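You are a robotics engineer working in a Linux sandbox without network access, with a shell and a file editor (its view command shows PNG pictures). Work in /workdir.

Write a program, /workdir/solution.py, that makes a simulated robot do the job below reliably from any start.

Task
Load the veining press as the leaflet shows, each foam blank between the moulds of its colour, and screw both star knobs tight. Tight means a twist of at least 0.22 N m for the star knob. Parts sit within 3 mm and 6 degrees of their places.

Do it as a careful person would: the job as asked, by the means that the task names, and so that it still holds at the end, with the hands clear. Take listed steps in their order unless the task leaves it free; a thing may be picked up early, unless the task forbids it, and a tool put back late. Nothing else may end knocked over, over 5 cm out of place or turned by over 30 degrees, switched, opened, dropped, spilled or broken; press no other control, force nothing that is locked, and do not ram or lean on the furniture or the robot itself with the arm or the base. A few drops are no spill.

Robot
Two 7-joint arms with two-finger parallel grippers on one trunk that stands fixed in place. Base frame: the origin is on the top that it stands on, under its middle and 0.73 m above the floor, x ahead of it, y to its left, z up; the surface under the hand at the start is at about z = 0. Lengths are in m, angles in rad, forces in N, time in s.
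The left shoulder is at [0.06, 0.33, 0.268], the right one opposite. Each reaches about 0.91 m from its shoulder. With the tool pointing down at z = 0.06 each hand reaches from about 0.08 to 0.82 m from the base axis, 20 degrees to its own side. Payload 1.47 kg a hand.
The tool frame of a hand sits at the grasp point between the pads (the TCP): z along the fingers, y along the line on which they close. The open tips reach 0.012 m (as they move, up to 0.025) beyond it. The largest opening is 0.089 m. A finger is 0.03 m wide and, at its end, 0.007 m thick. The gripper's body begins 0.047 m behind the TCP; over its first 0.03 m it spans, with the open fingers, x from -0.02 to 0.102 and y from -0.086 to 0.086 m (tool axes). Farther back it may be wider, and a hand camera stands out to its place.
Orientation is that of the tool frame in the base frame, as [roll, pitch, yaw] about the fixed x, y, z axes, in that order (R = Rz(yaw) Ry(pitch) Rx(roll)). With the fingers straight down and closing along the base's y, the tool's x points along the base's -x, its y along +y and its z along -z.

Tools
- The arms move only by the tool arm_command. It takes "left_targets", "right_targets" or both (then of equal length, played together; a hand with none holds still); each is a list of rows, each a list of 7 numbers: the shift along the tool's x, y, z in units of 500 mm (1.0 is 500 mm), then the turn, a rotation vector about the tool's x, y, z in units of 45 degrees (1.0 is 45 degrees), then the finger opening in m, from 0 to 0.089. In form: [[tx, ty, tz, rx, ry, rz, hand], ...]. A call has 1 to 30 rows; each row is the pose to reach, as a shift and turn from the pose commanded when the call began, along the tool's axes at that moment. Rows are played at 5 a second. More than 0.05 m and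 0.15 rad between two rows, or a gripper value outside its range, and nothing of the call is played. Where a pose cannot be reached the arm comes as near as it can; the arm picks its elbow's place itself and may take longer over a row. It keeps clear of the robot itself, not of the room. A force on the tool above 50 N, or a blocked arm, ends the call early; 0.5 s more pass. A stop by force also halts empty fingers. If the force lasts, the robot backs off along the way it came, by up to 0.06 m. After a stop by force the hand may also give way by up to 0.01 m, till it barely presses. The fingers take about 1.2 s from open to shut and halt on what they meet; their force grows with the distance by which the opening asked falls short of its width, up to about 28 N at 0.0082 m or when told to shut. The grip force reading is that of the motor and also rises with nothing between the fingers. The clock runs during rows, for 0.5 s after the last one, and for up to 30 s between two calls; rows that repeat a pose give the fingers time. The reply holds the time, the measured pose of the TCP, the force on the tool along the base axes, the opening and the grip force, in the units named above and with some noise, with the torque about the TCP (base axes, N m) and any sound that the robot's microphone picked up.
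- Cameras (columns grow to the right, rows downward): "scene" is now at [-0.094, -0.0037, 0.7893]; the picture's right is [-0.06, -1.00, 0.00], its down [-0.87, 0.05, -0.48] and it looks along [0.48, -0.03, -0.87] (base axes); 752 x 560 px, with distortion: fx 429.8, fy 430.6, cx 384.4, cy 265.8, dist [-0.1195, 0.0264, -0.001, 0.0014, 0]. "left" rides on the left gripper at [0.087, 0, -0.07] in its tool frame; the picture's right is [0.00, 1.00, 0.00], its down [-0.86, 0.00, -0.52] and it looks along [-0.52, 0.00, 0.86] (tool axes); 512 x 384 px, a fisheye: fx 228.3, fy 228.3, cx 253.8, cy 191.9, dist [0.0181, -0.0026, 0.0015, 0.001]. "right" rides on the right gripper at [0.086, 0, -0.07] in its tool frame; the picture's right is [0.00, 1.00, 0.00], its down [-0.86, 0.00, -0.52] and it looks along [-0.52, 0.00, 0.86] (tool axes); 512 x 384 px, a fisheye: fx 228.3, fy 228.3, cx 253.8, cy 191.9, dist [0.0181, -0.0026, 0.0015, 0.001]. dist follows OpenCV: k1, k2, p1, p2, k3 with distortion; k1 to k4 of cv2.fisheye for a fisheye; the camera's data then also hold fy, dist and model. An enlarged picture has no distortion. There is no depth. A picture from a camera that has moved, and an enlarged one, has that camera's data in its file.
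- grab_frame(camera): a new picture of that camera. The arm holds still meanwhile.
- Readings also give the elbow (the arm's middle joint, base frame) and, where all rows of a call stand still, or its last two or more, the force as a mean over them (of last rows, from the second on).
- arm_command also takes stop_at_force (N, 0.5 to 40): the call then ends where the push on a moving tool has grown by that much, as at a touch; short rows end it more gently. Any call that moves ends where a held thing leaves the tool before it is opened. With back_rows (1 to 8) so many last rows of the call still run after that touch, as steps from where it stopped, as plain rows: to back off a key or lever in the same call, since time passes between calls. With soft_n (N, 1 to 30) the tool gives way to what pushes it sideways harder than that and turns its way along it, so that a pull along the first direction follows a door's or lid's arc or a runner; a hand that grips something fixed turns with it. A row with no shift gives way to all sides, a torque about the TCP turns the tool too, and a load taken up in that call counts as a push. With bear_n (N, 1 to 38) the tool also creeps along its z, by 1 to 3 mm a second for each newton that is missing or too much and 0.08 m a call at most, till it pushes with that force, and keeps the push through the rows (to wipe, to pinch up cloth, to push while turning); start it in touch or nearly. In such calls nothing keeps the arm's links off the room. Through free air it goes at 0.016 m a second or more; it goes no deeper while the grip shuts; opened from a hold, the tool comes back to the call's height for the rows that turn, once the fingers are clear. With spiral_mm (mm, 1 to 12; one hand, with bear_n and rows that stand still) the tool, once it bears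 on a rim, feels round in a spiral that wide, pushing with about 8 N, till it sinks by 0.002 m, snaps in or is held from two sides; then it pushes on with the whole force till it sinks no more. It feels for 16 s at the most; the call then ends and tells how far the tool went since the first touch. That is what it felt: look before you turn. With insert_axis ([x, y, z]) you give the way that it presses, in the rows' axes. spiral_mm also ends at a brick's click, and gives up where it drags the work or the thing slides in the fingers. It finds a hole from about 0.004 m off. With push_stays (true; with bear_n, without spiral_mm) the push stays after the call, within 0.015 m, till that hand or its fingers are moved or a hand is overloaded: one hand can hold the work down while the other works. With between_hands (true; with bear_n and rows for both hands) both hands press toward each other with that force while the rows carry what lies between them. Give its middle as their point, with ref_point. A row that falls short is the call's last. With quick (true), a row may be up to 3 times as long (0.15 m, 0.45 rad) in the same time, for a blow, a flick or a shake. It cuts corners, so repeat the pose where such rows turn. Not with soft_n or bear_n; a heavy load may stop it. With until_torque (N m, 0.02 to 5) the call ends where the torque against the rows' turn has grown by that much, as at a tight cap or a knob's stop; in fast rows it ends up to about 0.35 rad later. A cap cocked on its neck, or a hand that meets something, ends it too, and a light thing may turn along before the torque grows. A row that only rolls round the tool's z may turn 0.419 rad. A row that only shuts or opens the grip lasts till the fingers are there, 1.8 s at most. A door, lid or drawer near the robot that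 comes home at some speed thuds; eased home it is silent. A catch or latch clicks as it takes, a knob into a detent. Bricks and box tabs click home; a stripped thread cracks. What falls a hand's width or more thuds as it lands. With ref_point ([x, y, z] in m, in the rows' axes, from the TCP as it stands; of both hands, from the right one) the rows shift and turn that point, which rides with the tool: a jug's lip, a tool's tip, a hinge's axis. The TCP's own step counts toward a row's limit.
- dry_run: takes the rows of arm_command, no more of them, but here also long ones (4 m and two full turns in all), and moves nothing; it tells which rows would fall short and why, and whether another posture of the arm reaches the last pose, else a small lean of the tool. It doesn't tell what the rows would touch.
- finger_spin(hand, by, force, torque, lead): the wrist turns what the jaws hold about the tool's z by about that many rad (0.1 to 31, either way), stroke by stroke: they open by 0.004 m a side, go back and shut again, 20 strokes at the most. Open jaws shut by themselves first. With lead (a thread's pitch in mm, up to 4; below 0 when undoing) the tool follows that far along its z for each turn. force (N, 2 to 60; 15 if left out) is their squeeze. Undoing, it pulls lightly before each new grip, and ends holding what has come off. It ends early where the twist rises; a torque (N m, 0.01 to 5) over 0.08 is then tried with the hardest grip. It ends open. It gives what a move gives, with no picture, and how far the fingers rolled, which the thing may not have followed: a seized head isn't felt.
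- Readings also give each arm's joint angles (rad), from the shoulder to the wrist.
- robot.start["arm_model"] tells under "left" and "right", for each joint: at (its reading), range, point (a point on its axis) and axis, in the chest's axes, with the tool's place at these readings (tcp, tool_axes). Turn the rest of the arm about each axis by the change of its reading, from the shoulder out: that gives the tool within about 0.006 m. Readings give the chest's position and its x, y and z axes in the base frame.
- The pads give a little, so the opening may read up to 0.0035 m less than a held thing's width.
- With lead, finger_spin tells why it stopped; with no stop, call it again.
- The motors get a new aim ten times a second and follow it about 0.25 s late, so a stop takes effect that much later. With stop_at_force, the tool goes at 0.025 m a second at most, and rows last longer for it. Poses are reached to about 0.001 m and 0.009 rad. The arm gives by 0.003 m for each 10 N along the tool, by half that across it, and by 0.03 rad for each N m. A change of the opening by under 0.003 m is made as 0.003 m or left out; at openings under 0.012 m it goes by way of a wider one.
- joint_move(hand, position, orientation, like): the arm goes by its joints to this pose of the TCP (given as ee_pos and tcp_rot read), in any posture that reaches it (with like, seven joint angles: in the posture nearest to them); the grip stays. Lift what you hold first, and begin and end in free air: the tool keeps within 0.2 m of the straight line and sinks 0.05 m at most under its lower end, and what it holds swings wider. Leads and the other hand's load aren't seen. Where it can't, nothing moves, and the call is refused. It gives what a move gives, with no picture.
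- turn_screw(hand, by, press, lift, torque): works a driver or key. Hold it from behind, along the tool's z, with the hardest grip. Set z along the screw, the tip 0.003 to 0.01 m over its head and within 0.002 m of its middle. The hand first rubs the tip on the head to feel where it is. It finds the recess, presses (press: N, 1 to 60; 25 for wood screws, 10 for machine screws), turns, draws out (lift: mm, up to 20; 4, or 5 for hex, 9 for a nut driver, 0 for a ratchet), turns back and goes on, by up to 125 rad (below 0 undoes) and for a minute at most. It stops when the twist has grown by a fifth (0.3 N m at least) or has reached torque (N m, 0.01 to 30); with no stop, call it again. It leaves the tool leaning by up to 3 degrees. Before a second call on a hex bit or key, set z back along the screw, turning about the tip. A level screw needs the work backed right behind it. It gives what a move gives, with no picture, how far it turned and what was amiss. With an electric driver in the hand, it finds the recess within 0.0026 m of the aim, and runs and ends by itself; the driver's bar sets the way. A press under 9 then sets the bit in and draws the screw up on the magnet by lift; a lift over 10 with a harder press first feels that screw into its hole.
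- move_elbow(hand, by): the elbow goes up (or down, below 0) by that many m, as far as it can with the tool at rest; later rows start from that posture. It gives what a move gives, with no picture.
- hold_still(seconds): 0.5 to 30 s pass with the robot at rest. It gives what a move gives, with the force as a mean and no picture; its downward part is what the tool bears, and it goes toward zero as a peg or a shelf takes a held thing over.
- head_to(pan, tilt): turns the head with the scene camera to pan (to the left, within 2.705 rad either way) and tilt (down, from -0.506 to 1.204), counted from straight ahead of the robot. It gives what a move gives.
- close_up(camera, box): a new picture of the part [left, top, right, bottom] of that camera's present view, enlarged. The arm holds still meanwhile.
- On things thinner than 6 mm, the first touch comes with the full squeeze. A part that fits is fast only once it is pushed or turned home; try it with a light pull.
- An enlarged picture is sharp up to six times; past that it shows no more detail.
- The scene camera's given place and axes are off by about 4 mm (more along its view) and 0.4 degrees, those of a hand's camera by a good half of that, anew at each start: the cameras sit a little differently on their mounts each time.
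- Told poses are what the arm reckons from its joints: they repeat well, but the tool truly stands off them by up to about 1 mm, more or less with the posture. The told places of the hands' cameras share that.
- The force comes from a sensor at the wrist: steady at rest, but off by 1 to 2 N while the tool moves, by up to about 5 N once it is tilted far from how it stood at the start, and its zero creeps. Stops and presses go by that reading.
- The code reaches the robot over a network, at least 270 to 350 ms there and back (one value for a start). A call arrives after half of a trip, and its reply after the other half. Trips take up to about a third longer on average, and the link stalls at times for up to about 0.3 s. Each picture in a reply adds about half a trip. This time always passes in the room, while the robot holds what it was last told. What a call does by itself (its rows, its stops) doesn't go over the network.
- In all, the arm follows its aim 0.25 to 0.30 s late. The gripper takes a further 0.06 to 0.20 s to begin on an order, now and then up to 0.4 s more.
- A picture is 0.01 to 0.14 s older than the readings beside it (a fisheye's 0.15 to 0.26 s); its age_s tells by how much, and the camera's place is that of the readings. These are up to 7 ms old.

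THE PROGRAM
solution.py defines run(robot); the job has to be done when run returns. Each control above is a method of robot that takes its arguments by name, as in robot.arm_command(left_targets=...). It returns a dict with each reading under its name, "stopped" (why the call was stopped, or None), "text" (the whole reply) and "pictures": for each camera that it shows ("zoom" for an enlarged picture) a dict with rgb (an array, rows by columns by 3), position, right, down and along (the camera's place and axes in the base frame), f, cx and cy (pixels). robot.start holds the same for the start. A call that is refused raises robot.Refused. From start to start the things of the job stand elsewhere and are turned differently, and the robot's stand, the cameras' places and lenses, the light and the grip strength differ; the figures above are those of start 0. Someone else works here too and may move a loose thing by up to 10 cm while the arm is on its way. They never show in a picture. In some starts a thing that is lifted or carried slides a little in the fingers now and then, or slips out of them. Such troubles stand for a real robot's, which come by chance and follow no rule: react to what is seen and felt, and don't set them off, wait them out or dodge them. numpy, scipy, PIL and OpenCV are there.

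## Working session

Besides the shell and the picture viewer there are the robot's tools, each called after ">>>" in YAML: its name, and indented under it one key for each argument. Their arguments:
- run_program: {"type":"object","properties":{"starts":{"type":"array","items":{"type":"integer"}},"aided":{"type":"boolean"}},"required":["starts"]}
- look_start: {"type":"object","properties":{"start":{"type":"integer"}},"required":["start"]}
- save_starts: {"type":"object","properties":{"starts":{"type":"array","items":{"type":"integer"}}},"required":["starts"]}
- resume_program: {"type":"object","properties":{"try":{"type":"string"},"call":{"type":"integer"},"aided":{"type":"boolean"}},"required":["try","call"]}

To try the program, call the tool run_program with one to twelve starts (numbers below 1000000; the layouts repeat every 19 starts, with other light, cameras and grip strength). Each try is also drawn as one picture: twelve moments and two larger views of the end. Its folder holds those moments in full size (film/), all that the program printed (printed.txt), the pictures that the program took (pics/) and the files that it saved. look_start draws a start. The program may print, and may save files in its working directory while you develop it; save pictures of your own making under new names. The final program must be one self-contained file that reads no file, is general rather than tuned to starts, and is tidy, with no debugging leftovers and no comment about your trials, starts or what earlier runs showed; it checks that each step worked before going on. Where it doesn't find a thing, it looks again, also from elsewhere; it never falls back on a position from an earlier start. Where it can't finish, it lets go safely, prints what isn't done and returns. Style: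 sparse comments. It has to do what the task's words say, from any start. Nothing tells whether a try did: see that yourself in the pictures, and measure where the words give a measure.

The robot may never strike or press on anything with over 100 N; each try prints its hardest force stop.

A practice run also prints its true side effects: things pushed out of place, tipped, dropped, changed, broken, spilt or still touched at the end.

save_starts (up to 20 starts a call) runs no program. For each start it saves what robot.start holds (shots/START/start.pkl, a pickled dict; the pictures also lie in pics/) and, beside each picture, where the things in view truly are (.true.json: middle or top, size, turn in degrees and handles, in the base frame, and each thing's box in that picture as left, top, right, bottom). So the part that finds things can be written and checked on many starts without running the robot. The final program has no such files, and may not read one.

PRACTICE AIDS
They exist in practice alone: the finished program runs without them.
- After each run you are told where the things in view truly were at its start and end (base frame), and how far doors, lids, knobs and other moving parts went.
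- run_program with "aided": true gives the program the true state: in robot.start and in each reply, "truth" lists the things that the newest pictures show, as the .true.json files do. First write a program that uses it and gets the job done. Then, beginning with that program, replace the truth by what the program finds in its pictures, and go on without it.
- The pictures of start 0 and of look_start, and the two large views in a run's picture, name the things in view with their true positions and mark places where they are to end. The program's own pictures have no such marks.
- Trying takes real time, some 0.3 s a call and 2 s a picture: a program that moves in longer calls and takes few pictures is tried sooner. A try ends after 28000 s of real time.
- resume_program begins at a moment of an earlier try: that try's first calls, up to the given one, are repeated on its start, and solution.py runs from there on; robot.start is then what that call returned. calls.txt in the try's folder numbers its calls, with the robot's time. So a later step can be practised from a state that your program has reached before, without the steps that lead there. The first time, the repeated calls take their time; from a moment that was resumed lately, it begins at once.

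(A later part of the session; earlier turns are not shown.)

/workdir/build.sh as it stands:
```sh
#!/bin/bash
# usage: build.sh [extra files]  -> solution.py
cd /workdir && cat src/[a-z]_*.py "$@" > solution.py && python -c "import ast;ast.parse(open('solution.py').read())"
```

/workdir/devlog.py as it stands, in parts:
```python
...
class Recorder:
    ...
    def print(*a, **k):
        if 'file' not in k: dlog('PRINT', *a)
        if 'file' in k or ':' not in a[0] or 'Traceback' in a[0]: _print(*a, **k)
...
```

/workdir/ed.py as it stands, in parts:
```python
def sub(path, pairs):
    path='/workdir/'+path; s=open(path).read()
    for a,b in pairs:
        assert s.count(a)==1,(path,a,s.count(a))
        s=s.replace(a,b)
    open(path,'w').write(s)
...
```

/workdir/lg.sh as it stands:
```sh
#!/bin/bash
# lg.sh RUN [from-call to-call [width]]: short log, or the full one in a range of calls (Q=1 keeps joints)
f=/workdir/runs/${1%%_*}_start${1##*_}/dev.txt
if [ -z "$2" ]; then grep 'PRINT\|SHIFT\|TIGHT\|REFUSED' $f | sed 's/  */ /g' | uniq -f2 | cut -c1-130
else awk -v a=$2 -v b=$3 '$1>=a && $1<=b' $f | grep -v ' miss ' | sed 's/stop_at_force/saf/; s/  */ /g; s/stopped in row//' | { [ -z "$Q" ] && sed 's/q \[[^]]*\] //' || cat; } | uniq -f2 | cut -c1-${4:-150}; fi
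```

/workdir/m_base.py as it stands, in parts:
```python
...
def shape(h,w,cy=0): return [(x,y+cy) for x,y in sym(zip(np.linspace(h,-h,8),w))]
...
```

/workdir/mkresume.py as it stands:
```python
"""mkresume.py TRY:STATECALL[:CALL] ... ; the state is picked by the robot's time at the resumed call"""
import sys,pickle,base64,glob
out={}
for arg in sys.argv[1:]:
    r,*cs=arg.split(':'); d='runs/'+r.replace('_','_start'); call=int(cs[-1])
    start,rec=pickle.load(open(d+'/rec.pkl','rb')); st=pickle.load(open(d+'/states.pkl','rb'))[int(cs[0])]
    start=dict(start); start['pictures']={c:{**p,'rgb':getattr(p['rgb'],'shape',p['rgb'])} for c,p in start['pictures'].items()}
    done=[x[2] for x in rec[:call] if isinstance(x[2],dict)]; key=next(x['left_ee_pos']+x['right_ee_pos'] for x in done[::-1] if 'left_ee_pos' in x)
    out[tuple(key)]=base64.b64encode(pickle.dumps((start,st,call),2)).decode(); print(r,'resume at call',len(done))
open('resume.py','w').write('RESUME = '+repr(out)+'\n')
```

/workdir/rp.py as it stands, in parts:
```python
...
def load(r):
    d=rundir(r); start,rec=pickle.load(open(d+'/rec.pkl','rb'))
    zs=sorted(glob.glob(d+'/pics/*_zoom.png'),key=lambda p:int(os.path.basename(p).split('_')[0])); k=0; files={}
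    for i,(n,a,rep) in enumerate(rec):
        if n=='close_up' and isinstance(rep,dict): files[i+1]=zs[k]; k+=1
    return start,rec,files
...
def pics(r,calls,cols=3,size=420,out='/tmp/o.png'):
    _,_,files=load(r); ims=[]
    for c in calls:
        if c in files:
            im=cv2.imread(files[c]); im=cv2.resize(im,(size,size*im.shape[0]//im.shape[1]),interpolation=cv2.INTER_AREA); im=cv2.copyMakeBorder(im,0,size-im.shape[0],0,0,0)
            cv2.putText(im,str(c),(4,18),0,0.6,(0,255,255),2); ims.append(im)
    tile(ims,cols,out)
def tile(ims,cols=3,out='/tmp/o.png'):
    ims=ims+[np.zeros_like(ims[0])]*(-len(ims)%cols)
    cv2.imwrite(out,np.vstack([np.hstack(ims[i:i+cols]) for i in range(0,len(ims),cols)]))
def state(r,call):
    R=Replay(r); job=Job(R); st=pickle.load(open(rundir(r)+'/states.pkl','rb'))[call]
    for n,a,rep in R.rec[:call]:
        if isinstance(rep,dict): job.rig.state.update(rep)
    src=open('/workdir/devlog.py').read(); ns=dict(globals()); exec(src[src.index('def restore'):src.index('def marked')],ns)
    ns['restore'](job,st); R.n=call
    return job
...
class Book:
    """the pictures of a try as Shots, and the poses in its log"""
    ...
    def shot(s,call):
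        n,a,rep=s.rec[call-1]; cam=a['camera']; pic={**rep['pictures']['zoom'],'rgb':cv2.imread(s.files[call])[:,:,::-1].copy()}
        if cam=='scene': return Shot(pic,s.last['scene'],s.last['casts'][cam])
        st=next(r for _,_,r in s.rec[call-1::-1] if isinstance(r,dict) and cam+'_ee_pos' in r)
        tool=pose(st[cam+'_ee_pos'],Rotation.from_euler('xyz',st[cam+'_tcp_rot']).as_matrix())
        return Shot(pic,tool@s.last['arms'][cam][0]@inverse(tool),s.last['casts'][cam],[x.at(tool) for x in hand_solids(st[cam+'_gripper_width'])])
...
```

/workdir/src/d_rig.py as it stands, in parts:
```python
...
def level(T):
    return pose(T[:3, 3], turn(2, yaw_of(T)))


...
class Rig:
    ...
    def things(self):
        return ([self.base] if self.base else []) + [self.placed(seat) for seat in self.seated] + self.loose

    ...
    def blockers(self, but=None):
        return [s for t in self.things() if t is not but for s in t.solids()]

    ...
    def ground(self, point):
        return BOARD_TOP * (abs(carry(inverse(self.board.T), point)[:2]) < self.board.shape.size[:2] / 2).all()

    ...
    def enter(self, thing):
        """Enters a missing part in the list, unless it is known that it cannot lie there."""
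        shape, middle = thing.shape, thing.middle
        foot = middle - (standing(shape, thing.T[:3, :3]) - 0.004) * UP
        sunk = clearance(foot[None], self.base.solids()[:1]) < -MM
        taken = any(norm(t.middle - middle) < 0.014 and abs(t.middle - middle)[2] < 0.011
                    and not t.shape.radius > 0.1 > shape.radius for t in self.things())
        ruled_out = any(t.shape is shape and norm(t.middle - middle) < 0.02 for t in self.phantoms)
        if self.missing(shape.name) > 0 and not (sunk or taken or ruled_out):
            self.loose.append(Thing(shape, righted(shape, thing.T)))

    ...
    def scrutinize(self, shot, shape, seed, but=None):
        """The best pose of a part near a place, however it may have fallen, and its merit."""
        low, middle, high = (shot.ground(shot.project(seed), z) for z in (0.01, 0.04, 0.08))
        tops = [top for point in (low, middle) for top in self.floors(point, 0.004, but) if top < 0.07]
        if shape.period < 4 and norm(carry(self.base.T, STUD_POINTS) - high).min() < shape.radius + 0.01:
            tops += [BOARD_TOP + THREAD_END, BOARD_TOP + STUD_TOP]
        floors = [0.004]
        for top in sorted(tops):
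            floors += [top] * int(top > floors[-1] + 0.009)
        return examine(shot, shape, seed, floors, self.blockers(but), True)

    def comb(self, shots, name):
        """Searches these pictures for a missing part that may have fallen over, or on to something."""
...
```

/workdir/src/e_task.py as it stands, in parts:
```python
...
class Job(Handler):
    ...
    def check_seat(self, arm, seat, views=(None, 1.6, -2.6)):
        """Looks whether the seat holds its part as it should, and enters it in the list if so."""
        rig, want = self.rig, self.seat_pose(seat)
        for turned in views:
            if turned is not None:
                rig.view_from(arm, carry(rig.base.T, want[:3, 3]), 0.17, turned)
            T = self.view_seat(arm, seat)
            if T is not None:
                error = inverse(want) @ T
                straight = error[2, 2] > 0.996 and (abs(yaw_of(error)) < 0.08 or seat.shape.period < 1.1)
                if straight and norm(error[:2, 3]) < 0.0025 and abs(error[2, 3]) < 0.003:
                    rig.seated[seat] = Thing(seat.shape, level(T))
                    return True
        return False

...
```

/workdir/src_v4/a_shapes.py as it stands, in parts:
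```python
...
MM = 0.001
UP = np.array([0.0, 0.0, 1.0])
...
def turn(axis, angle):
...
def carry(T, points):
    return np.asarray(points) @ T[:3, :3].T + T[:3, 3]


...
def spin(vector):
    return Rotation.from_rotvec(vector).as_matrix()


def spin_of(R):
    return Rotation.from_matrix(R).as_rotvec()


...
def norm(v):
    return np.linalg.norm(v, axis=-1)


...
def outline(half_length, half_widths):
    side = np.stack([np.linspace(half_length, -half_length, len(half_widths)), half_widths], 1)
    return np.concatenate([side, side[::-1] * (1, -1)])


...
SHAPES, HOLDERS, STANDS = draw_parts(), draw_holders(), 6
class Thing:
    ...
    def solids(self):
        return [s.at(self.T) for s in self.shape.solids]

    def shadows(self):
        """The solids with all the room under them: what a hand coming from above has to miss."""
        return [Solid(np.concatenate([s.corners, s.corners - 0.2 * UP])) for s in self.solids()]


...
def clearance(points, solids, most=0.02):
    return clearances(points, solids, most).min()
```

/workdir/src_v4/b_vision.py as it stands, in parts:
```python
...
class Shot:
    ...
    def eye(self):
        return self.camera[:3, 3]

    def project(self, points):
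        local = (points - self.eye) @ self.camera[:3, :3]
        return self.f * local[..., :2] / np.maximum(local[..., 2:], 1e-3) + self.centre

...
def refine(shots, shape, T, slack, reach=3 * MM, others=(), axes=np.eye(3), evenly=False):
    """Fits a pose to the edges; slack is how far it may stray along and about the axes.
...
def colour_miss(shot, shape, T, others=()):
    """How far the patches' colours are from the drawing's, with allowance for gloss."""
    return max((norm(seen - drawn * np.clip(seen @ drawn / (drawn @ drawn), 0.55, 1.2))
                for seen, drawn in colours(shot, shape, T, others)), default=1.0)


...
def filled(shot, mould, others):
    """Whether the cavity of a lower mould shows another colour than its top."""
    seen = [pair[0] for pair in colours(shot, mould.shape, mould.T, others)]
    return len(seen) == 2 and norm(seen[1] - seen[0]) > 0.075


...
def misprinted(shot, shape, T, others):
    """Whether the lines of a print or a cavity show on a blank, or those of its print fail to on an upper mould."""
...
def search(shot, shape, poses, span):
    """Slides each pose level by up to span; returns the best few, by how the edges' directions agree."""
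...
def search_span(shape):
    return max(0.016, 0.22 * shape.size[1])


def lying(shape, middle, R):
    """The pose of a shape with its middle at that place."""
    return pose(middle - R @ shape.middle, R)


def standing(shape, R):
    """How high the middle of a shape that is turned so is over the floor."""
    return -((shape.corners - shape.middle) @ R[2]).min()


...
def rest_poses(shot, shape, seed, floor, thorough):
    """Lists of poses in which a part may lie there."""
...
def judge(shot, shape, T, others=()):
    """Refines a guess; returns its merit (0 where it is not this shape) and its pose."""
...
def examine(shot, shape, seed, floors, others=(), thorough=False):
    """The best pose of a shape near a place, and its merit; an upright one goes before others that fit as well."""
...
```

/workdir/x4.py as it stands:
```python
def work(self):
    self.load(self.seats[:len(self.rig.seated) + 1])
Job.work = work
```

View /workdir/runs/032_start86/film.png

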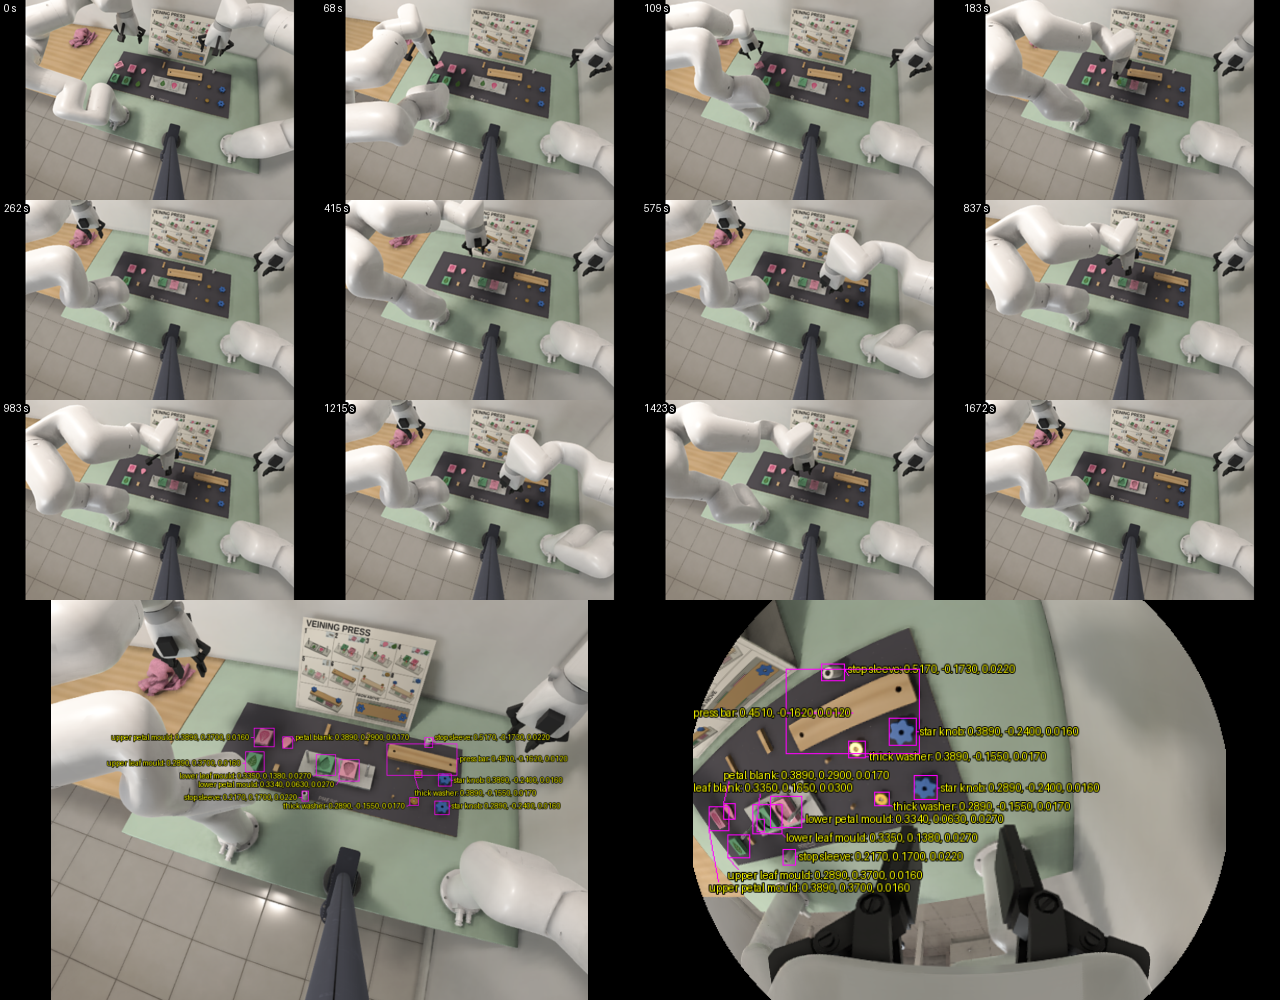

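```bash
cd /workdir && cat > t.py <<'EOF'
from rp import *
ims=[]
for r,cs in (('032_86',(101,110,115)),('032_88',(174,185,198))):
    _,_,f=load(r)
    for c in cs:
        im=cv2.resize(cv2.imread(f[c]),(400,400),interpolation=cv2.INTER_AREA); cv2.putText(im,f'{r} {c}',(4,18),0,0.6,(0,255,255),2); ims.append(im)
tile(ims,3)
EOF
python t.py; sed -n '/^def misprinted/,$p' src/b_vision.py
```

```text
def misprinted(shot, shape, T, others):
    """Whether the lines of a print or a cavity show on a blank, or those of its print fail to on an upper mould."""
    if shape.core is None or not shot.sees_top(T):
        return False
    core = carry(T, shape.core)
    if not shot.clear(core, shot.blockers + list(others)).all():
        return False
    lines = veins(shot, core)
    return abs(lines) > 0.04 if 'blank' in shape.name else lines > -0.04 and shot.pixel(core[0]) < 0.4 * MM


def search(shot, shape, poses, span):
    """Slides each pose level by up to span; returns the best few, by how the edges' directions agree."""
    centre = carry(poses[0], shape.middle)
    pixel = shot.pixel(centre)
    scale = max(shape.grain / pixel, 1.0)
    slide = math.ceil(span / pixel / scale)
    half = math.ceil(1.4 * shape.radius / pixel / scale)
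    origin = shot.project(centre)
    grid = np.arange(-half - slide, half + slide + 1) * scale
    at = (origin + np.stack(np.meshgrid(grid, grid), -1)).astype(np.float32)
    image, noise = shot.blurred(max(1, round(scale)))
    crop = cv2.remap(image, at, None, cv2.INTER_LINEAR, borderMode=cv2.BORDER_REPLICATE)
    gx, gy = (cv2.Sobel(crop, -1, *d) / 8 for d in ((1, 0), (0, 1)))
    xx, yy, xy = (gx * gx).sum(2), (gy * gy).sum(2), (gx * gy).sum(2)
    gain = shot.inside(at) / (xx + yy + (2.5 + 2 * noise) ** 2)
    fields = [cv2.GaussianBlur((gain * part).astype(np.float32), (0, 0), 0.9) for part in (yy - xx, -2 * xy)]
    windows = [sliding_window_view(field, (2 * slide + 1,) * 2) for field in fields]
    results = []
    for T in poses:
        points, tangents, weight = facing(shot, shape, T, 70)
        uv, along = directions(shot, carry(T, points), tangents @ T[:3, :3].T)
        u, v = np.clip(((uv - origin) / scale).round().astype(int) + half, 0, 2 * half).T
        wanted = np.array([along[:, 0] ** 2 - along[:, 1] ** 2, 2 * along.prod(1)]) * weight / weight.sum()
        score = sum(w @ window[v, u].reshape(len(u), -1) for w, window in zip(wanted.astype(np.float32), windows))
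        results.append((float(score.max()), divmod(score.argmax(), 2 * slide + 1)[::-1], T))
    results.sort(key=lambda r: -r[0])
    best = []
    for score, step, T in results:
        if len(best) == 3 or score < 0.75 * results[0][0]:
            break
        if all(norm(spin_of(T[:3, :3] @ B[:3, :3].T)) > 0.3 for _, B in best):
            middle = carry(T, shape.middle)
            found = shot.ground(shot.project(middle) + (np.array(step) - slide) * scale, middle[2])
            best.append((score, shifted(T, found - middle)))
    return best


def likeness(shot, shape, points):
    """How well the picture's colour at these places suits the shape."""
    uv = shot.project(points)
    inside = shot.inside(uv)
    rgb = cv2.remap(shot.blurred(1)[0], uv.astype(np.float32), None, cv2.INTER_LINEAR)
    main = shape.paints[0][0]
    width = 0.09 if main in ('white', 'board') else 0.17
    like = np.max([np.exp(-0.5 * (norm(shot.chroma(rgb) - COLOURS[c]) / width) ** 2) for c, _ in shape.paints], 0)
    if main in ('white', 'board') and inside.any():
        light = rgb.mean(2)
        dark, bright = np.percentile(light[inside], (10, 99))
        like *= (light > dark + 0.3 * (bright - dark)) == (main == 'white')
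    return like * inside


def search_span(shape):
    return max(0.016, 0.22 * shape.size[1])


def lying(shape, middle, R):
    """The pose of a shape with its middle at that place."""
    return pose(middle - R @ shape.middle, R)


def standing(shape, R):
    """How high the middle of a shape that is turned so is over the floor."""
    return -((shape.corners - shape.middle) @ R[2]).min()


def attitudes(shape, thorough):
    """Lists of the ways up that a part may have: its rests first; thorough ones have it leaning in any way."""
    rests = [R for R in shape.rests if (R[2, 2] > -0.5 if shape.flip else thorough or R[2, 2] > 0.5)]
    yield from ([R] for R in rests)
    step = 0.18 if shape.radius > 0.1 else math.pi / 9
    steps = 2 if shape.radius > 0.1 else 3 if 'blank' in shape.name else 4 if shape.flip else 8
    for leans in np.split(step * np.arange(1, steps + 1), (2, 6)) if thorough else ():
        counts = [max(1, round(1.2 * shape.period * math.sin(lean) / step)) for lean in leans]
        if counts:
            yield [turn(1, lean) @ turn(2, shape.period * k / n) for lean, n in zip(leans, counts) for k in range(n)]


def rest_poses(shot, shape, seed, floor, thorough):
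    """Lists of poses in which a part may lie there."""
    for ways in attitudes(shape, thorough):
        period = shape.period if abs(ways[0][2, 2]) > 0.999 else 2 * math.pi
        n = max(1, math.ceil(period * shape.radius / (4.5 * shape.grain)))
        middles = [shot.ground(shot.project(seed), floor + standing(shape, R)) for R in ways]
        yield [lying(shape, middle, turn(2, period * (k / n - 0.5)) @ R)
               for middle, R in zip(middles, ways) for k in range(n)]


def judge(shot, shape, T, others=()):
    """Refines a guess; returns its merit (0 where it is not this shape) and its pose."""
    near = norm(T[:3, 3] - shot.eye) < 0.45
    tilt = 0.15 if near or shape.name == 'bar' or 0.1 < abs(T[2, 2]) < 0.99 else 0.03
    slack = [0.01, 0.01, 0.008 if near else 0.002, tilt, tilt, 0.2]
    T, found, share = refine([shot], shape, T, slack, max(3 * MM, 4 * shape.grain), others)
    if shape.name == 'bar':
        T, found, share = refine([shot], shape, T, slack, 4 * shape.grain, others)
    points = carry(T, shape.points)
    sunk = points[:, 2].min() < -0.005
    afloat = 'blank' in shape.name and points[:, 2].min() > 0.024 and clearance(points, others) > 0.005
    if share < 0.55 or found < 0.72 or sunk or afloat:
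        return 0.0, T
    if colour_miss(shot, shape, T, others) > 0.23 or misprinted(shot, shape, T, others):
        return 0.0, T
    return found * (0.8 + 0.2 * share), T


def track(shot, thing, span=0.014, others=()):
    """Finds a thing again near its last place; returns the merit and the pose."""
    shape, best = thing.shape, judge(shot, thing.shape, thing.T, others)
    if best[0] < 0.9:
        turns = np.arange(-3, 4) * 4 * shape.grain / shape.radius
        poses = [lying(shape, thing.middle, turn(2, a) @ thing.T[:3, :3]) for a in turns]
        for _, T in search(shot, shape, poses, span)[:2]:
            best = max(best, judge(shot, shape, T, others), key=first)
    return best


def examine(shot, shape, seed, floors, others=(), thorough=False):
    """The best pose of a shape near a place, and its merit; an upright one goes before others that fit as well."""
    results = [(0.0, None)]
    for floor in floors:
        for poses in rest_poses(shot, shape, seed, floor, thorough):
            for score, T in search(shot, shape, poses, search_span(shape)):
                if score > 0.4:
                    merit, T = judge(shot, shape, T, others)
                    odd = thorough and T[2, 2] < 0.9
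                    results.append((merit * min(1, 0.65 + 0.55 * score) - 0.04 * odd, T))
            if max(r[0] for r in results) > 0.95:
                break
    return max(results, key=first)


def mirrored(shot, shape, T):
    """The other pose in which a flat part shows the same outline."""
    middle = carry(T, shape.middle)
    ray = (middle - shot.eye) / norm(middle - shot.eye)
    return lying(shape, middle, (np.eye(3) - 2 * np.outer(ray, ray)) @ T[:3, :3] * (1, 1, -1))


def triangulate(shots, shape, poses, others):
    """The merit and the pose that suit two pictures at once, from the pose that each suggests."""
    def fit(T):
        T, found, share = refine(shots, shape, T, [0.005] * 3 + [0.25] * 3, 4 * MM, others)
        return found * (0.8 + 0.2 * share) * (share > 0.55), T

    starts = [(shot, T) for shot, T in zip(shots, poses) if T is not None]
    starts += [(shot, mirrored(shot, shape, T)) for shot, T in starts if 'blank' in shape.name]
    best = max((fit(shifted(T, 0.03 * k * (carry(T, shape.middle) - shot.eye)))
                for shot, T in starts for k in range(-3, 4)), key=first)
    for tilt in (0.4, 0.25, 0.12):
        middle, R = carry(best[1], shape.middle), best[1][:3, :3]
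        best = max([best] + [fit(lying(shape, middle + z * UP, spin(axis) @ R))
                             for axis in lift(circle(tilt, n=6), 0) for z in (-0.002, 0.002)], key=first)
    return best


def seeds(shot, shape, zone, taken, floor, dim=0.0):
    """The places in the zone that have the shape's colour, patches of its size first; things taken are dimmed."""
    low, high = zone
    cell, level = 3 * shape.grain, floor + min(shape.size[2] / 2, 0.016 if shape.radius < 0.1 else 0.006)
    xs, ys = np.arange(low[0], high[0], cell), np.arange(low[1], high[1], cell)
    points = np.stack(np.broadcast_arrays(xs[:, None], ys[None], level), -1)
    like = likeness(shot, shape, points)
    untried, free, done = np.ones_like(like), np.ones_like(like), 0
    blur, least = max(shape.size[:2]) / 4 / cell, (0.15 if dim else 0.25) * min(shape.size[:2]) / max(shape.size[:2])
    around = cv2.GaussianBlur(like, (0, 0), min(4 * blur, 20))
    while True:
        for solid in taken[done:]:
            corners = shot.ground(shot.project(solid.corners), level)[:, :2]
            corners = ((corners - low) / cell)[:, ::-1].clip(-1e4, 1e4).round().astype(np.int32)
            cv2.fillConvexPoly(free, cv2.convexHull(corners), dim)
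        done = len(taken)
        heat = cv2.GaussianBlur(like * free, (0, 0), blur, borderType=cv2.BORDER_CONSTANT) * untried
        if heat.max() < least:
            return
        i, j = np.unravel_index((heat * (heat >= least) * (1.05 - around) ** 2).argmax(), heat.shape)
        cv2.circle(untried, (int(j), int(i)), round(search_span(shape) / cell), 0, -1)
        yield points[i, j]


def detect(shot, shape, zone, taken, floor=0.009):
    """All that look like this shape in the zone, beside the solids taken, as (merit, thing)."""
    found, taken = [], list(taken)
    for seed in itertools.islice(seeds(shot, shape, zone, taken, floor), 30):
        merit, T = examine(shot, shape, seed, [floor])
        if merit > 0.72:
            found.append((merit, Thing(shape, T)))
            if merit > 0.85:
                taken += found[-1][1].solids()
    return found
```

View /tmp/o.png

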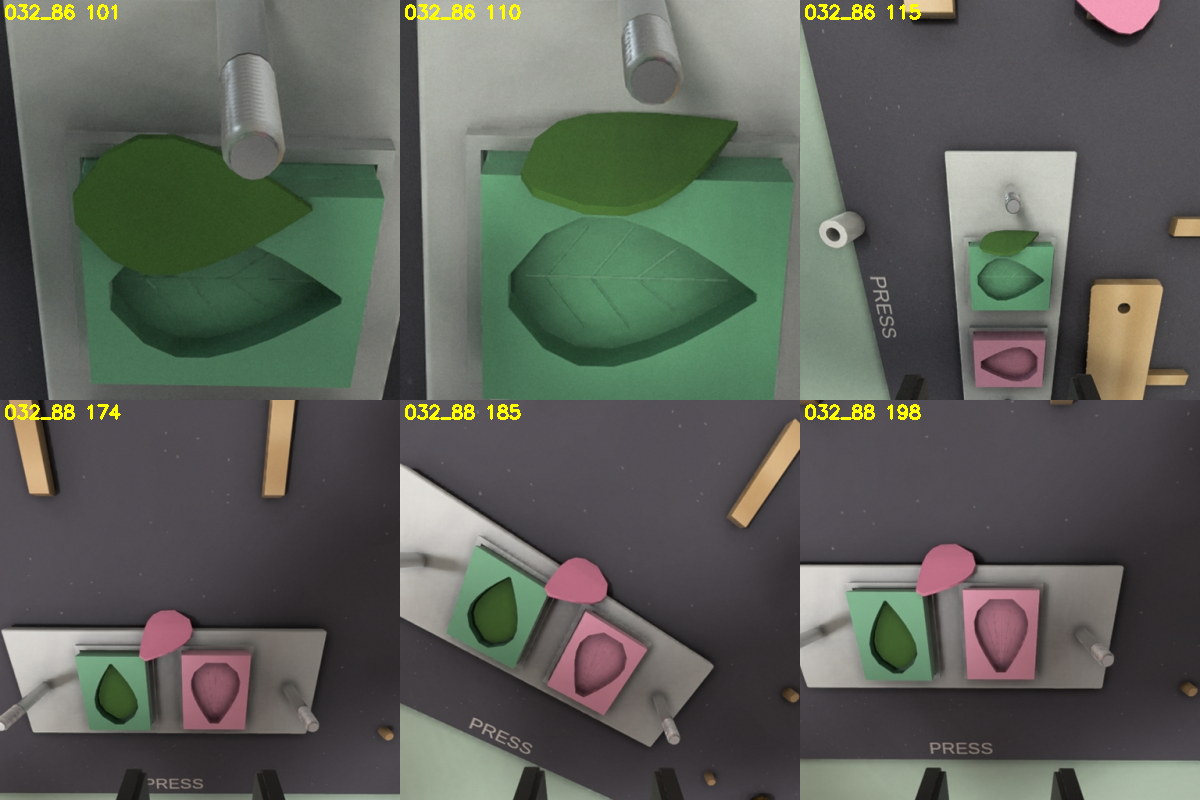

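```bash
cd /workdir && sed -n '/^class Trace/,/^def colour_miss/p' src/b_vision.py; cat > t.py <<'EOF'
from rp import *
b=Book('032_86'); job=state('032_86',110); rig=job.rig; sh=SHAPES['leaf blank']
shots=[b.shot(c) for c in (110,115,127)]
oth=rig.blockers()
best=[]
for r in ((.655,-.255,.529),(.92,.558,-.162),(-.819,-.586,.015),(-.9,0,0),(.9,0,0)):
  for z in (.024,.028,.032):
    T=lying(sh,np.array([.335,.165,z]),spin(np.array(r)))
    T,f,s=refine(shots,sh,T,[.005]*3+[.3]*3,4*MM,oth); best.append((f,s,T))
best.sort(key=lambda x:-x[0])
for f,s,T in best[:3]: print(round(f,2),round(s,2),(carry(T,sh.middle)*1000).round(1),spin_of(T[:3,:3]).round(2),np.degrees(np.arccos(T[2,2])).round())
T=best[0][2]
for s in shots:
    T2,f,sha=refine([s],sh,T,[.01,.01,.008,.15,.15,.2],3*MM,oth); print(round(f,2),round(sha,2),round(judge(s,sh,T,oth)[0],2),round(colour_miss(s,sh,T2,oth),2),misprinted(s,sh,T2,oth))
EOF
./build.sh; python t.py
```

```text
class Trace:
    """The picture's edges within reach of a shape's edges."""

    def __init__(self, shot, shape, T, reach, others=()):
        self.shot = shot
        self.pixel = shot.pixel(carry(T, shape.middle))
        points, tangents, weight = facing(shot, shape, T)
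        seen = shot.clear(carry(T, points), shot.blockers + list(others))
        self.share = weight[seen].sum() / max(weight.sum(), 1e-9)
        self.points, self.weight = points[seen], weight[seen]
        if not seen.any():
            return
        self.uv, along = directions(shot, carry(T, self.points), tangents[seen] @ T[:3, :3].T)
        self.normals = along[:, ::-1] * (1, -1)
        self.reach = max(reach / self.pixel, 2.5)
        level = int(np.clip(self.reach / 6, 1, 4))
        image, noise = shot.blurred(level)
        n = math.ceil(2 * self.reach / level) + 2
        steps = np.arange(-n, n + 1) * level / 2
        profile = 0
        for side in np.linspace(-1, 1, 5) * np.clip(0.6 * MM / self.pixel, 1.5, 5):
            at = (self.uv + side * along)[:, None] + self.normals[:, None] * steps[:, None]
            profile = profile + cv2.remap(image, at.astype(np.float32), None, cv2.INTER_LINEAR,
                                          borderMode=cv2.BORDER_REPLICATE) / 5
        slope = norm(profile[:, 2:] - profile[:, :-2])
        a, b, c = slope[:, :-2], slope[:, 1:-1], slope[:, 2:]
        floor = 0.8 + 1.3 * noise
        self.offsets = steps[2:-2] + level / 4 * (a - c) / np.minimum(a - 2 * b + c, -1e-6)
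        padded = np.pad(slope, ((0, 0), (5, 5)))
        sharp = b > 1.35 * np.minimum(padded[:, :-12], padded[:, 12:])
        self.strength = ((b > a) & (b >= c) & (b > floor) & sharp) * b / (b + 3 * floor)
        self.strength *= (b / (b.max(1, keepdims=True) + 1e-9)) ** 0.3

    def match(self, T, spread):
        """Each point's distance (pixels) from the edge that suits it best, and that edge's strength."""
        moved = ((self.shot.project(carry(T, self.points)) - self.uv) * self.normals).sum(1)
        gaps = self.offsets - moved[:, None]
        best = np.arange(len(gaps)), np.argmax(self.strength * np.exp(-0.5 * (gaps / spread) ** 2), 1)
        return gaps[best], self.strength[best]

    def pull(self, T):
        """How far (pixels) each point moves across its edge for a shift along each axis."""
        points = carry(T, self.points)
        uv = self.shot.project(points)
        return np.stack([((self.shot.project(points + d * 1e-5) - uv) * self.normals).sum(1) for d in np.eye(3)], 1) / 1e-5

    def hits(self, T):
        tolerance = max(1.0, 0.45 * MM / self.pixel)
        gaps, strength = self.match(T, tolerance)
        return (strength > 0) / (1 + (gaps / tolerance) ** 4)


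def refine(shots, shape, T, slack, reach=3 * MM, others=(), axes=np.eye(3), evenly=False):
    """Fits a pose to the edges; slack is how far it may stray along and about the axes.

    Returns the pose, the share of the edges in view that were found, and the share in view.
    With evenly, the edges along the shape and those across it count alike.
    """
    start, centre = T, carry(T, shape.middle)
    prior = np.diag(1 / np.asarray(slack, float) ** 2)
    x = np.zeros(6)

    def placed(x):
        R = spin(axes @ x[3:])
        return pose(centre + axes @ x[:3] + R @ (start[:3, 3] - centre), R @ start[:3, :3])

    for stage in (reach, reach / 2, min(reach / 4, 0.7 * MM)):
        traces = [Trace(shot, shape, T, stage, others) for shot in shots]
        share = max(t.share for t in traces)
        traces = [t for t in traces if len(t.points) >= 8]
        if not traces:
            return T, 0.0, share
        for shrink in (0.6, 0.45, 0.35, 0.25):
            H, g = prior.copy(), -prior @ x
            for t in traces:
                spread = t.reach * shrink
                gaps, strength = t.match(T, spread)
                pull = t.pull(T)
                J = np.hstack([pull @ axes, np.cross((t.points - shape.middle) @ T[:3, :3].T, pull) @ axes])
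                w = t.weight * strength / (1 + (gaps / spread) ** 2) ** 2 / (0.5 + (0.25 * MM / t.pixel) ** 2 + spread ** 2)
                H += J.T @ (J * w[:, None])
                g += J.T @ (gaps * w)
            x = x + np.linalg.solve(H, g)
            T = placed(x)
    hits, weight, pull = (np.concatenate(rows) for rows in zip(*[(t.hits(T), t.weight, t.pull(T)) for t in traces]))
    if not evenly:
        return T, hits @ weight / weight.sum(), share
    ways = (pull @ T[:3, :2]) ** 2
    ways *= (weight / (ways.sum(1) + 1e-9))[:, None]
    return T, math.sqrt(np.prod((hits @ ways + 3) / (ways.sum(0) + 5))), share


def colours(shot, shape, T, others=()):
    """The chroma of each of the shape's patches in view: as seen, and as drawn."""
    pairs = []
    for colour, points in shape.paints:
        if not shot.sees_top(T):
            points = (points - shape.middle) * (0.8, 0.8, 0.4) + shape.middle
            colour = shape.paints[0][0]
        points = carry(T, points)
        points = points[shot.clear(points, shot.blockers + list(others))]
        if len(points) >= 4:
            uv = shot.project(points).round().astype(int)
            pairs.append((np.median(shot.chroma(shot.blurred(1)[0][uv[:, 1], uv[:, 0]]), 0), np.array(COLOURS[colour])))
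    return pairs


def colour_miss(shot, shape, T, others=()):
0.69 0.52 [333.  160.4  19.1] [0.77 0.01 0.28] 44.0
0.63 0.53 [333.8 159.5  21.7] [ 0.56 -0.16  0.48] 33.0
0.56 0.5 [333.8 162.3  19.7] [ 0.99  0.37 -0.15] 61.0
0.8 0.47 0.0 0.01 False
0.86 0.47 0.0 0.01 False
0.75 0.5 0.0 0.02 False
```

```bash
cd /workdir && cat > t.py <<'EOF'
from rp import *
b=Book('032_86'); job=state('032_86',110); rig=job.rig; sh=SHAPES['leaf blank']
shots=[b.shot(c) for c in (110,115,127)]
oth=rig.blockers()
best=[]
for rx in (-.5,-.8,-1.1,.8):
  for ry in (-.3,0,.3):
   for yaw in (0,.3,.6):
    T=lying(sh,np.array([.335,.165,.030]),turn(0,rx)@turn(1,ry)@turn(2,yaw))
    T,f,s=refine(shots,sh,T,[.003]*3+[.3]*3,5*MM,[]); best.append((f,s,T))
best.sort(key=lambda x:-x[0])
for f,s,T in best[:3]: print(round(f,2),round(s,2),(carry(T,sh.middle)*1000).round(1),spin_of(T[:3,:3]).round(2),np.degrees(np.arccos(T[2,2])).round())
T=best[0][2]
for s in shots:
    T2,f,sha=refine([s],sh,T,[.01,.01,.008,.15,.15,.2],3*MM,oth); print(round(f,2),round(sha,2),round(judge(s,sh,T,oth)[0],2),round(colour_miss(s,sh,T2,oth),2),misprinted(s,sh,T2,oth), s.eye.round(3))
    for fl in (.004,.018,.023,.036):
        for poses in rest_poses(s,sh,np.array([.335,.165,.030]) if s is not shots[0] else np.array([.327,.158,.036]),fl,True):
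            r=search(s,sh,poses,search_span(sh)); print('   ',fl,len(poses),[(round(sc,2),round(judge(s,sh,V,oth)[0],2),round(norm(spin_of(V[:3,:3]@T[:3,:3].T)),1)) for sc,V in r])
    break
EOF
python t.py
```

```text
0.86 1.0 [334.6 163.3  30.6] [-1.26  0.3   0.4 ] 74.0
0.85 1.0 [334.6 163.3  30.6] [-1.26  0.3   0.4 ] 74.0
0.85 1.0 [334.6 163.3  30.7] [-1.26  0.3   0.4 ] 74.0
0.99 1.0 0.99 0.01 False [0.33 0.24 0.23]
    0.004 46 [(0.48, 0.0, np.float64(1.3)), (0.43, 0.0, np.float64(2.2)), (0.39, 0.0, np.float64(1.3))]
    0.004 966 [(0.66, 0.0, np.float64(1.6)), (0.61, 0.0, np.float64(2.9)), (0.61, 0.0, np.float64(1.6))]
    0.004 874 [(0.62, 0.0, np.float64(0.3)), (0.53, 0.0, np.float64(0.3)), (0.53, 0.0, np.float64(0.6))]
    0.018 46 [(0.46, 0.0, np.float64(1.3)), (0.41, 0.0, np.float64(2.2)), (0.38, 0.0, np.float64(2.6))]
    0.018 966 [(0.61, 0.0, np.float64(1.6)), (0.55, 0.0, np.float64(1.6)), (0.53, 0.0, np.float64(3.1))]
    0.018 874 [(0.54, 0.0, np.float64(0.5)), (0.54, 0.0, np.float64(0.8)), (0.52, 0.0, np.float64(0.6))]
    0.023 46 [(0.45, 0.0, np.float64(1.3)), (0.41, 0.0, np.float64(2.2)), (0.37, 0.0, np.float64(1.4))]
    0.023 966 [(0.59, 0.0, np.float64(1.6)), (0.54, 0.0, np.float64(1.9)), (0.53, 0.0, np.float64(3.1))]
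    0.023 874 [(0.57, np.float64(0.69), np.float64(0.8)), (0.56, 0.0, np.float64(0.6)), (0.55, 0.0, np.float64(0.5))]
    0.036 46 [(0.44, 0.0, np.float64(2.2)), (0.43, 0.0, np.float64(1.3)), (0.4, 0.0, np.float64(1.4))]
    0.036 966 [(0.57, np.float64(0.77), np.float64(2.0)), (0.56, np.float64(0.76), np.float64(2.0)), (0.55, 0.0, np.float64(2.8))]
    0.036 874 [(0.58, np.float64(0.87), np.float64(0.4)), (0.57, 0.0, np.float64(0.6)), (0.57, 0.0, np.float64(0.8))]
```

```bash
cd /workdir && ./lg.sh 032_83 308 357 150 | grep -v "veins\| \. \|gather\| base " | tail -16; cat > t.py <<'EOF'
from rp import *
_,_,f=load('032_83'); cs=sorted(f)[-14:]; print(cs)
pics('032_83',[cs[1],cs[3],cs[5],cs[-3],cs[-1]],3,400)
EOF
python t.py
```

```text
 319 619.4 MARK advance 
 323 626.9 inspect petal blank True [334.8 -47.23 36.11] r[ 0. -0. 29.66]
 328 641.4 picked petal blank right cost 6.05 lean 0.21 open 0.038 hold [ 5.75 -0.18 22.89] r[3122.19 1.66 -325.89]
 330 642.6 hold 0.99 [ -6.02 0.18 -23.13] r[ 326.09 -3.96 3121.88]
 332 642.6 mould petal blank [0.99 0.87]
 335 649.3 hold 0.99 [ -6.59 -0.15 -22.9 ] r[ 325.7 -3.77 3120.69]
 337 649.3 mould petal blank [0.97 0.52]
 343 657.3 SEAT petal blank [0.4 0.22 0.89] r[ 25.64 -45.59 43.07]
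 343 657.3 MARK advance 
 347 664.2 SEAT lower leaf mould [0.48 0.48 1.46] r[ 21.38 -11.93 -0.13]
 350 667.0 SEAT lower petal mould [0.44 0.15 1.43] r[25.98 -3.34 0.53]
 353 669.5 SEAT leaf blank [ 0.36 -1. -1.78] r[ 1.36 5.39 -34.43]
 356 672.0 SEAT petal blank [1.81 0.04 1.57] r[-25.18 -34.98 -27.24]
 356 672.0 SHIFT audit 4
 356 672.0 MARK regroup
 357 676.0 PRINT Not done: placing the upper leaf mould, placing the upper petal mould, placing the sleeve, placing the sleeve, placing the bar, placi
[332, 335, 336, 337, 342, 343, 346, 347, 349, 350, 352, 353, 355, 356]
```

View /tmp/o.png

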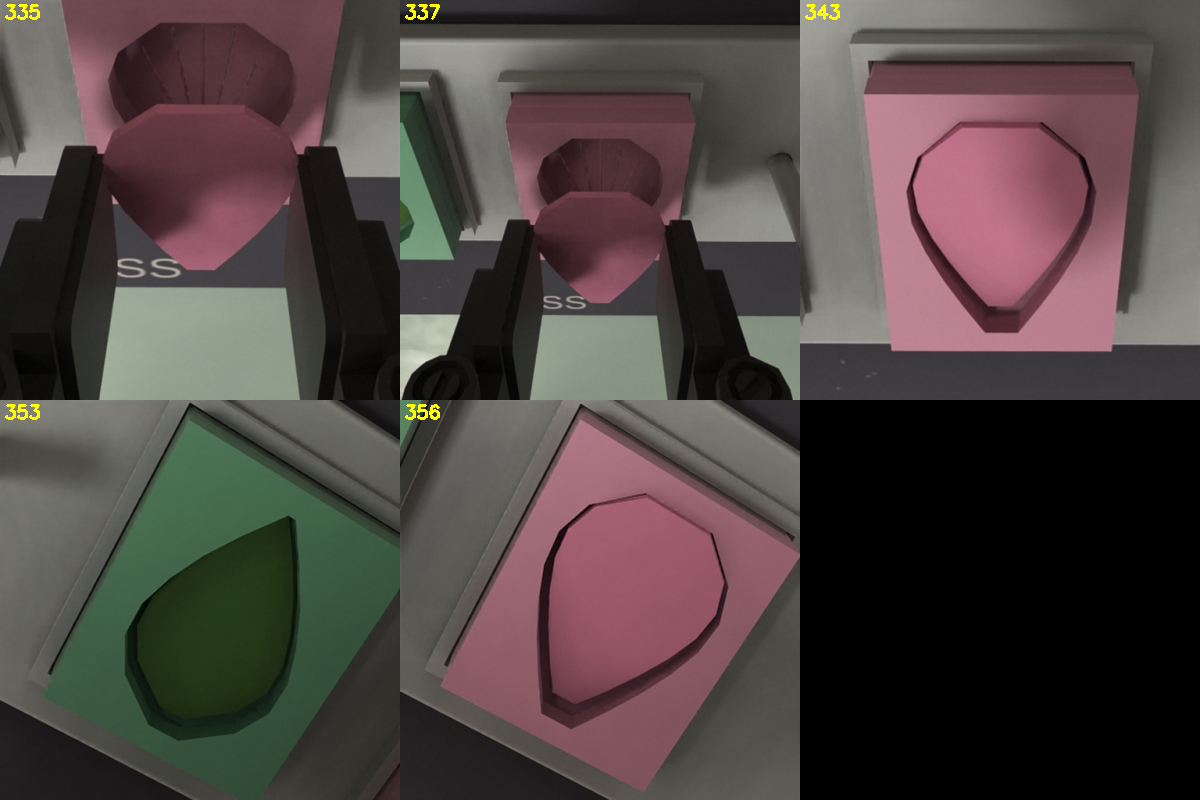

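```bash
cd /workdir && cat > t.py <<'EOF'
from ed import *
sub('src/b_vision.py', [
("    steps = 2 if shape.radius > 0.1 else 3 if 'blank' in shape.name else 4 if shape.flip else 8\n",
 "    steps = 2 if shape.radius > 0.1 else 4 if shape.flip else 8\n"),
("""        yield [lying(shape, middle, turn(2, period * (k / n - 0.5)) @ R)
               for middle, R in zip(middles, ways) for k in range(n)]
""", """        poses = [lying(shape, middle, turn(2, period * (k / n - 0.5)) @ R)
                 for middle, R in zip(middles, ways) for k in range(n)]
        ray = (seed - shot.eye) / norm(seed - shot.eye)
        yield [T for T in poses if 'blank' not in shape.name or abs(T[:3, 2] @ ray) > 0.4] or poses
"""),
])
sub('src/d_rig.py', [
("""        foot = middle - (standing(shape, thing.T[:3, :3]) - 0.004) * UP
        sunk = clearance(foot[None], self.base.solids()[:1]) < -MM
""", """        sunk = clearance(thing.points, self.base.shadows()[:1]) < -0.005
"""),
("""        return examine(shot, shape, seed, floors, self.blockers(but), True)
""", """        merit, T = examine(shot, shape, seed, floors, self.blockers(but), True)
        if merit and 'blank' in shape.name and self.is_cavity(shot, carry(T, shape.middle)):
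            return 0.0, None
        return merit, T

    def is_cavity(self, shot, point):
        \"\"\"Whether what shows at a point is the empty cavity of a lower mould, which has a blank's outline.\"\"\"
        mouths = {t: carry(t.T, 2 * t.shape.middle) for t in self.things() if 'lower' in t.shape.name}
        return any(norm(shot.ground(shot.project(point), mouth[2]) - mouth) < 0.009 and not filled(shot, mould, [])
                   for mould, mouth in mouths.items())
"""),
])
sub('src/e_task.py', [
("""                    rig.seated[seat] = Thing(seat.shape, level(T))
""", """                    T[2, 3] = T[2, 3] if seat.on_stud else want[2, 3]
                    rig.seated[seat] = Thing(seat.shape, level(T))
"""),
])
EOF
python t.py; ./build.sh; cat > t.py <<'EOF'
from rp import *
import time
for r,mark,name,cs in (('032_86',110,'leaf blank',(115,125,127)),('032_88',172,'petal blank',(174,185,198))):
    b=Book(r)
    for c in cs:
        job=state(r,mark); rig=job.rig; rig.loose=[t for t in rig.loose if t.shape.name!=name]; t0=time.time()
        for a in rig.arms.values(): a.held=None
        rig.comb([b.shot(c)],name)
        print(r,c,[((t.middle*1000).round(),np.degrees(np.arccos(t.T[2,2])).round()) for t in rig.loose if t.shape.name==name],round(time.time()-t0,1))
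b=Book('032_86'); job=state('032_86',110); print(job.rig.scrutinize(b.shot(110),SHAPES['leaf blank'],np.array([.327,.158,.036])))
EOF
python t.py
```

```text
032_86 115 [(array([334., 163.,  30.]), np.float64(74.0))] 2.1
032_86 125 [] 2.2
032_86 127 [(array([336., 164.,  32.]), np.float64(76.0))] 1.9
032_88 174 [(array([324.,  52.,  25.]), np.float64(52.0))] 1.1
032_88 185 [(array([325.,  52.,  26.]), np.float64(52.0))] 1.5
032_88 198 [(array([325.,  51.,  27.]), np.float64(52.0))] 0.9
(np.float64(0.9441765211599814), array([[ 0.89, -0.45,  0.  ,  0.33],
       [ 0.12,  0.25,  0.96,  0.16],
       [-0.44, -0.86,  0.28,  0.03],
       [ 0.  ,  0.  ,  0.  ,  1.  ]]))
```

```bash
cd /workdir && python mkresume.py 032_86:107 032_88:172 && ./build.sh devlog.py resume.py x4.py && echo ok
```

```text
032_86 resume at call 107
032_88 resume at call 172
ok
```

>>> resume_program:
  try: "032_start86"
  call: 107

```text
start 86: the program ran to its end; ended at 1602 s after 876 calls; force stops 0; side effects: none; picture: runs/033_start86/film.png
truly, at the start (base frame, m): lower leaf mould middle [0.289, 0.455, 0.015], turned -90.0 degrees; leaf blank middle [0.289, 0.29, 0.017], turned -90.0 degrees; upper leaf mould middle [0.289, 0.37, 0.016], turned -90.0 degrees; stop sleeve middle [0.217, 0.17, 0.022], turned 55.0 degrees; thick washer middle [0.289, -0.155, 0.017], turned -90.0 degrees; lower petal mould middle [0.394, 0.472, 0.015], turned -134.0 degrees; petal blank middle [0.389, 0.29, 0.017], turned -90.0 degrees; upper petal mould middle [0.389, 0.37, 0.016], turned -90.0 degrees; stop sleeve middle [0.517, -0.173, 0.022], turned -6.0 degrees; thick washer middle [0.389, -0.155, 0.017], turned -90.0 degrees; press bar middle [0.436, 0.015, 0.018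], turned 95.0 degrees; star knob middle [0.289, -0.24, 0.016], turned -90.0 degrees; star knob middle [0.389, -0.24, 0.016], turned -90.0 degrees; press leaflet middle [0.653, 0.105, 0.133], turned -90.0 degrees; press project board middle [0.374, 0.1, 0.009], turned -90.0 degrees; press base middle [0.334, 0.1, 0.046], turned -90.0 degrees
truly, at the end (base frame, m): lower leaf mould middle [0.333, 0.137, 0.03], turned -88.0 degrees; leaf blank middle [0.342, 0.163, 0.033], turned -91.0 degrees; upper leaf mould middle [0.289, 0.37, 0.016], turned -90.0 degrees; stop sleeve middle [0.217, 0.17, 0.022], turned 55.0 degrees; thick washer middle [0.289, -0.155, 0.017], turned -90.0 degrees; lower petal mould middle [0.334, 0.064, 0.027], turned -89.0 degrees; petal blank middle [0.389, 0.292, 0.017], turned -91.0 degrees; upper petal mould middle [0.389, 0.37, 0.016], turned -90.0 degrees; stop sleeve middle [0.517, -0.173, 0.022], turned -6.0 degrees; thick washer middle [0.389, -0.155, 0.017], turned -90.0 degrees; press bar middle [0.45, -0.164, 0.012], turned 90.0 degrees; star knob middle [0.289, -0.24, 0.016], turned -90.0 degrees; star knob middle [0.389, -0.24, 0.016], turned -90.0 degrees
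Gave up placing the leaf blank
calls 983 time 1602.0 cpu 140
```

>>> resume_program:
  try: "032_start88"
  call: 172

```text
start 88: the program ran to its end; ended at 728 s after 192 calls; force stops 0; side effects: none; picture: runs/034_start88/film.png
truly, at the start (base frame, m): lower leaf mould middle [0.225, 0.407, 0.015], turned 110.0 degrees; leaf blank middle [0.239, 0.24, 0.017], turned -90.0 degrees; upper leaf mould middle [0.239, 0.32, 0.016], turned -90.0 degrees; stop sleeve middle [0.236, -0.367, 0.016], turned -73.0 degrees; thick washer middle [0.239, -0.205, 0.017], turned -90.0 degrees; lower petal mould middle [0.339, 0.405, 0.015], turned -90.0 degrees; petal blank middle [0.339, 0.24, 0.017], turned -90.0 degrees; upper petal mould middle [0.339, 0.32, 0.016], turned -90.0 degrees; stop sleeve middle [0.189, -0.193, 0.022], turned 98.0 degrees; thick washer middle [0.339, -0.205, 0.017], turned -90.0 degrees; press bar middle [0.426, 0.366, 0.012], turned -92.0 degrees; star knob middle [0.224, -0.295, 0.016], turned 154.0 degrees; star knob middle [0.348, -0.278, 0.016], turned -139.0 degrees; press leaflet middle [0.589, 0.05, 0.133], turned -90.0 degrees; press base middle [0.284, 0.05, 0.046], turned -90.0 degrees; press project board middle [0.324, 0.05, 0.009], turned -90.0 degrees
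truly, at the end (base frame, m): lower leaf mould middle [0.284, 0.087, 0.027], turned -90.0 degrees; leaf blank middle [0.285, 0.086, 0.03], turned -88.0 degrees; upper leaf mould middle [0.239, 0.32, 0.016], turned -90.0 degrees; stop sleeve middle [0.236, -0.367, 0.016], turned -73.0 degrees; thick washer middle [0.239, -0.205, 0.017], turned -90.0 degrees; lower petal mould middle [0.285, 0.013, 0.027], turned -90.0 degrees; petal blank middle [0.285, 0.014, 0.03], turned -90.0 degrees; upper petal mould middle [0.43, 0.187, 0.016], turned -60.0 degrees; stop sleeve middle [0.189, -0.193, 0.022], turned 98.0 degrees; thick washer middle [0.339, -0.205, 0.017], turned -90.0 degrees; press bar middle [0.426, 0.366, 0.012], turned -92.0 degrees; star knob middle [0.224, -0.295, 0.016], turned 154.0 degrees; star knob middle [0.348, -0.278, 0.016], turned -139.0 degrees
calls 364 time 727.8 cpu 101
```

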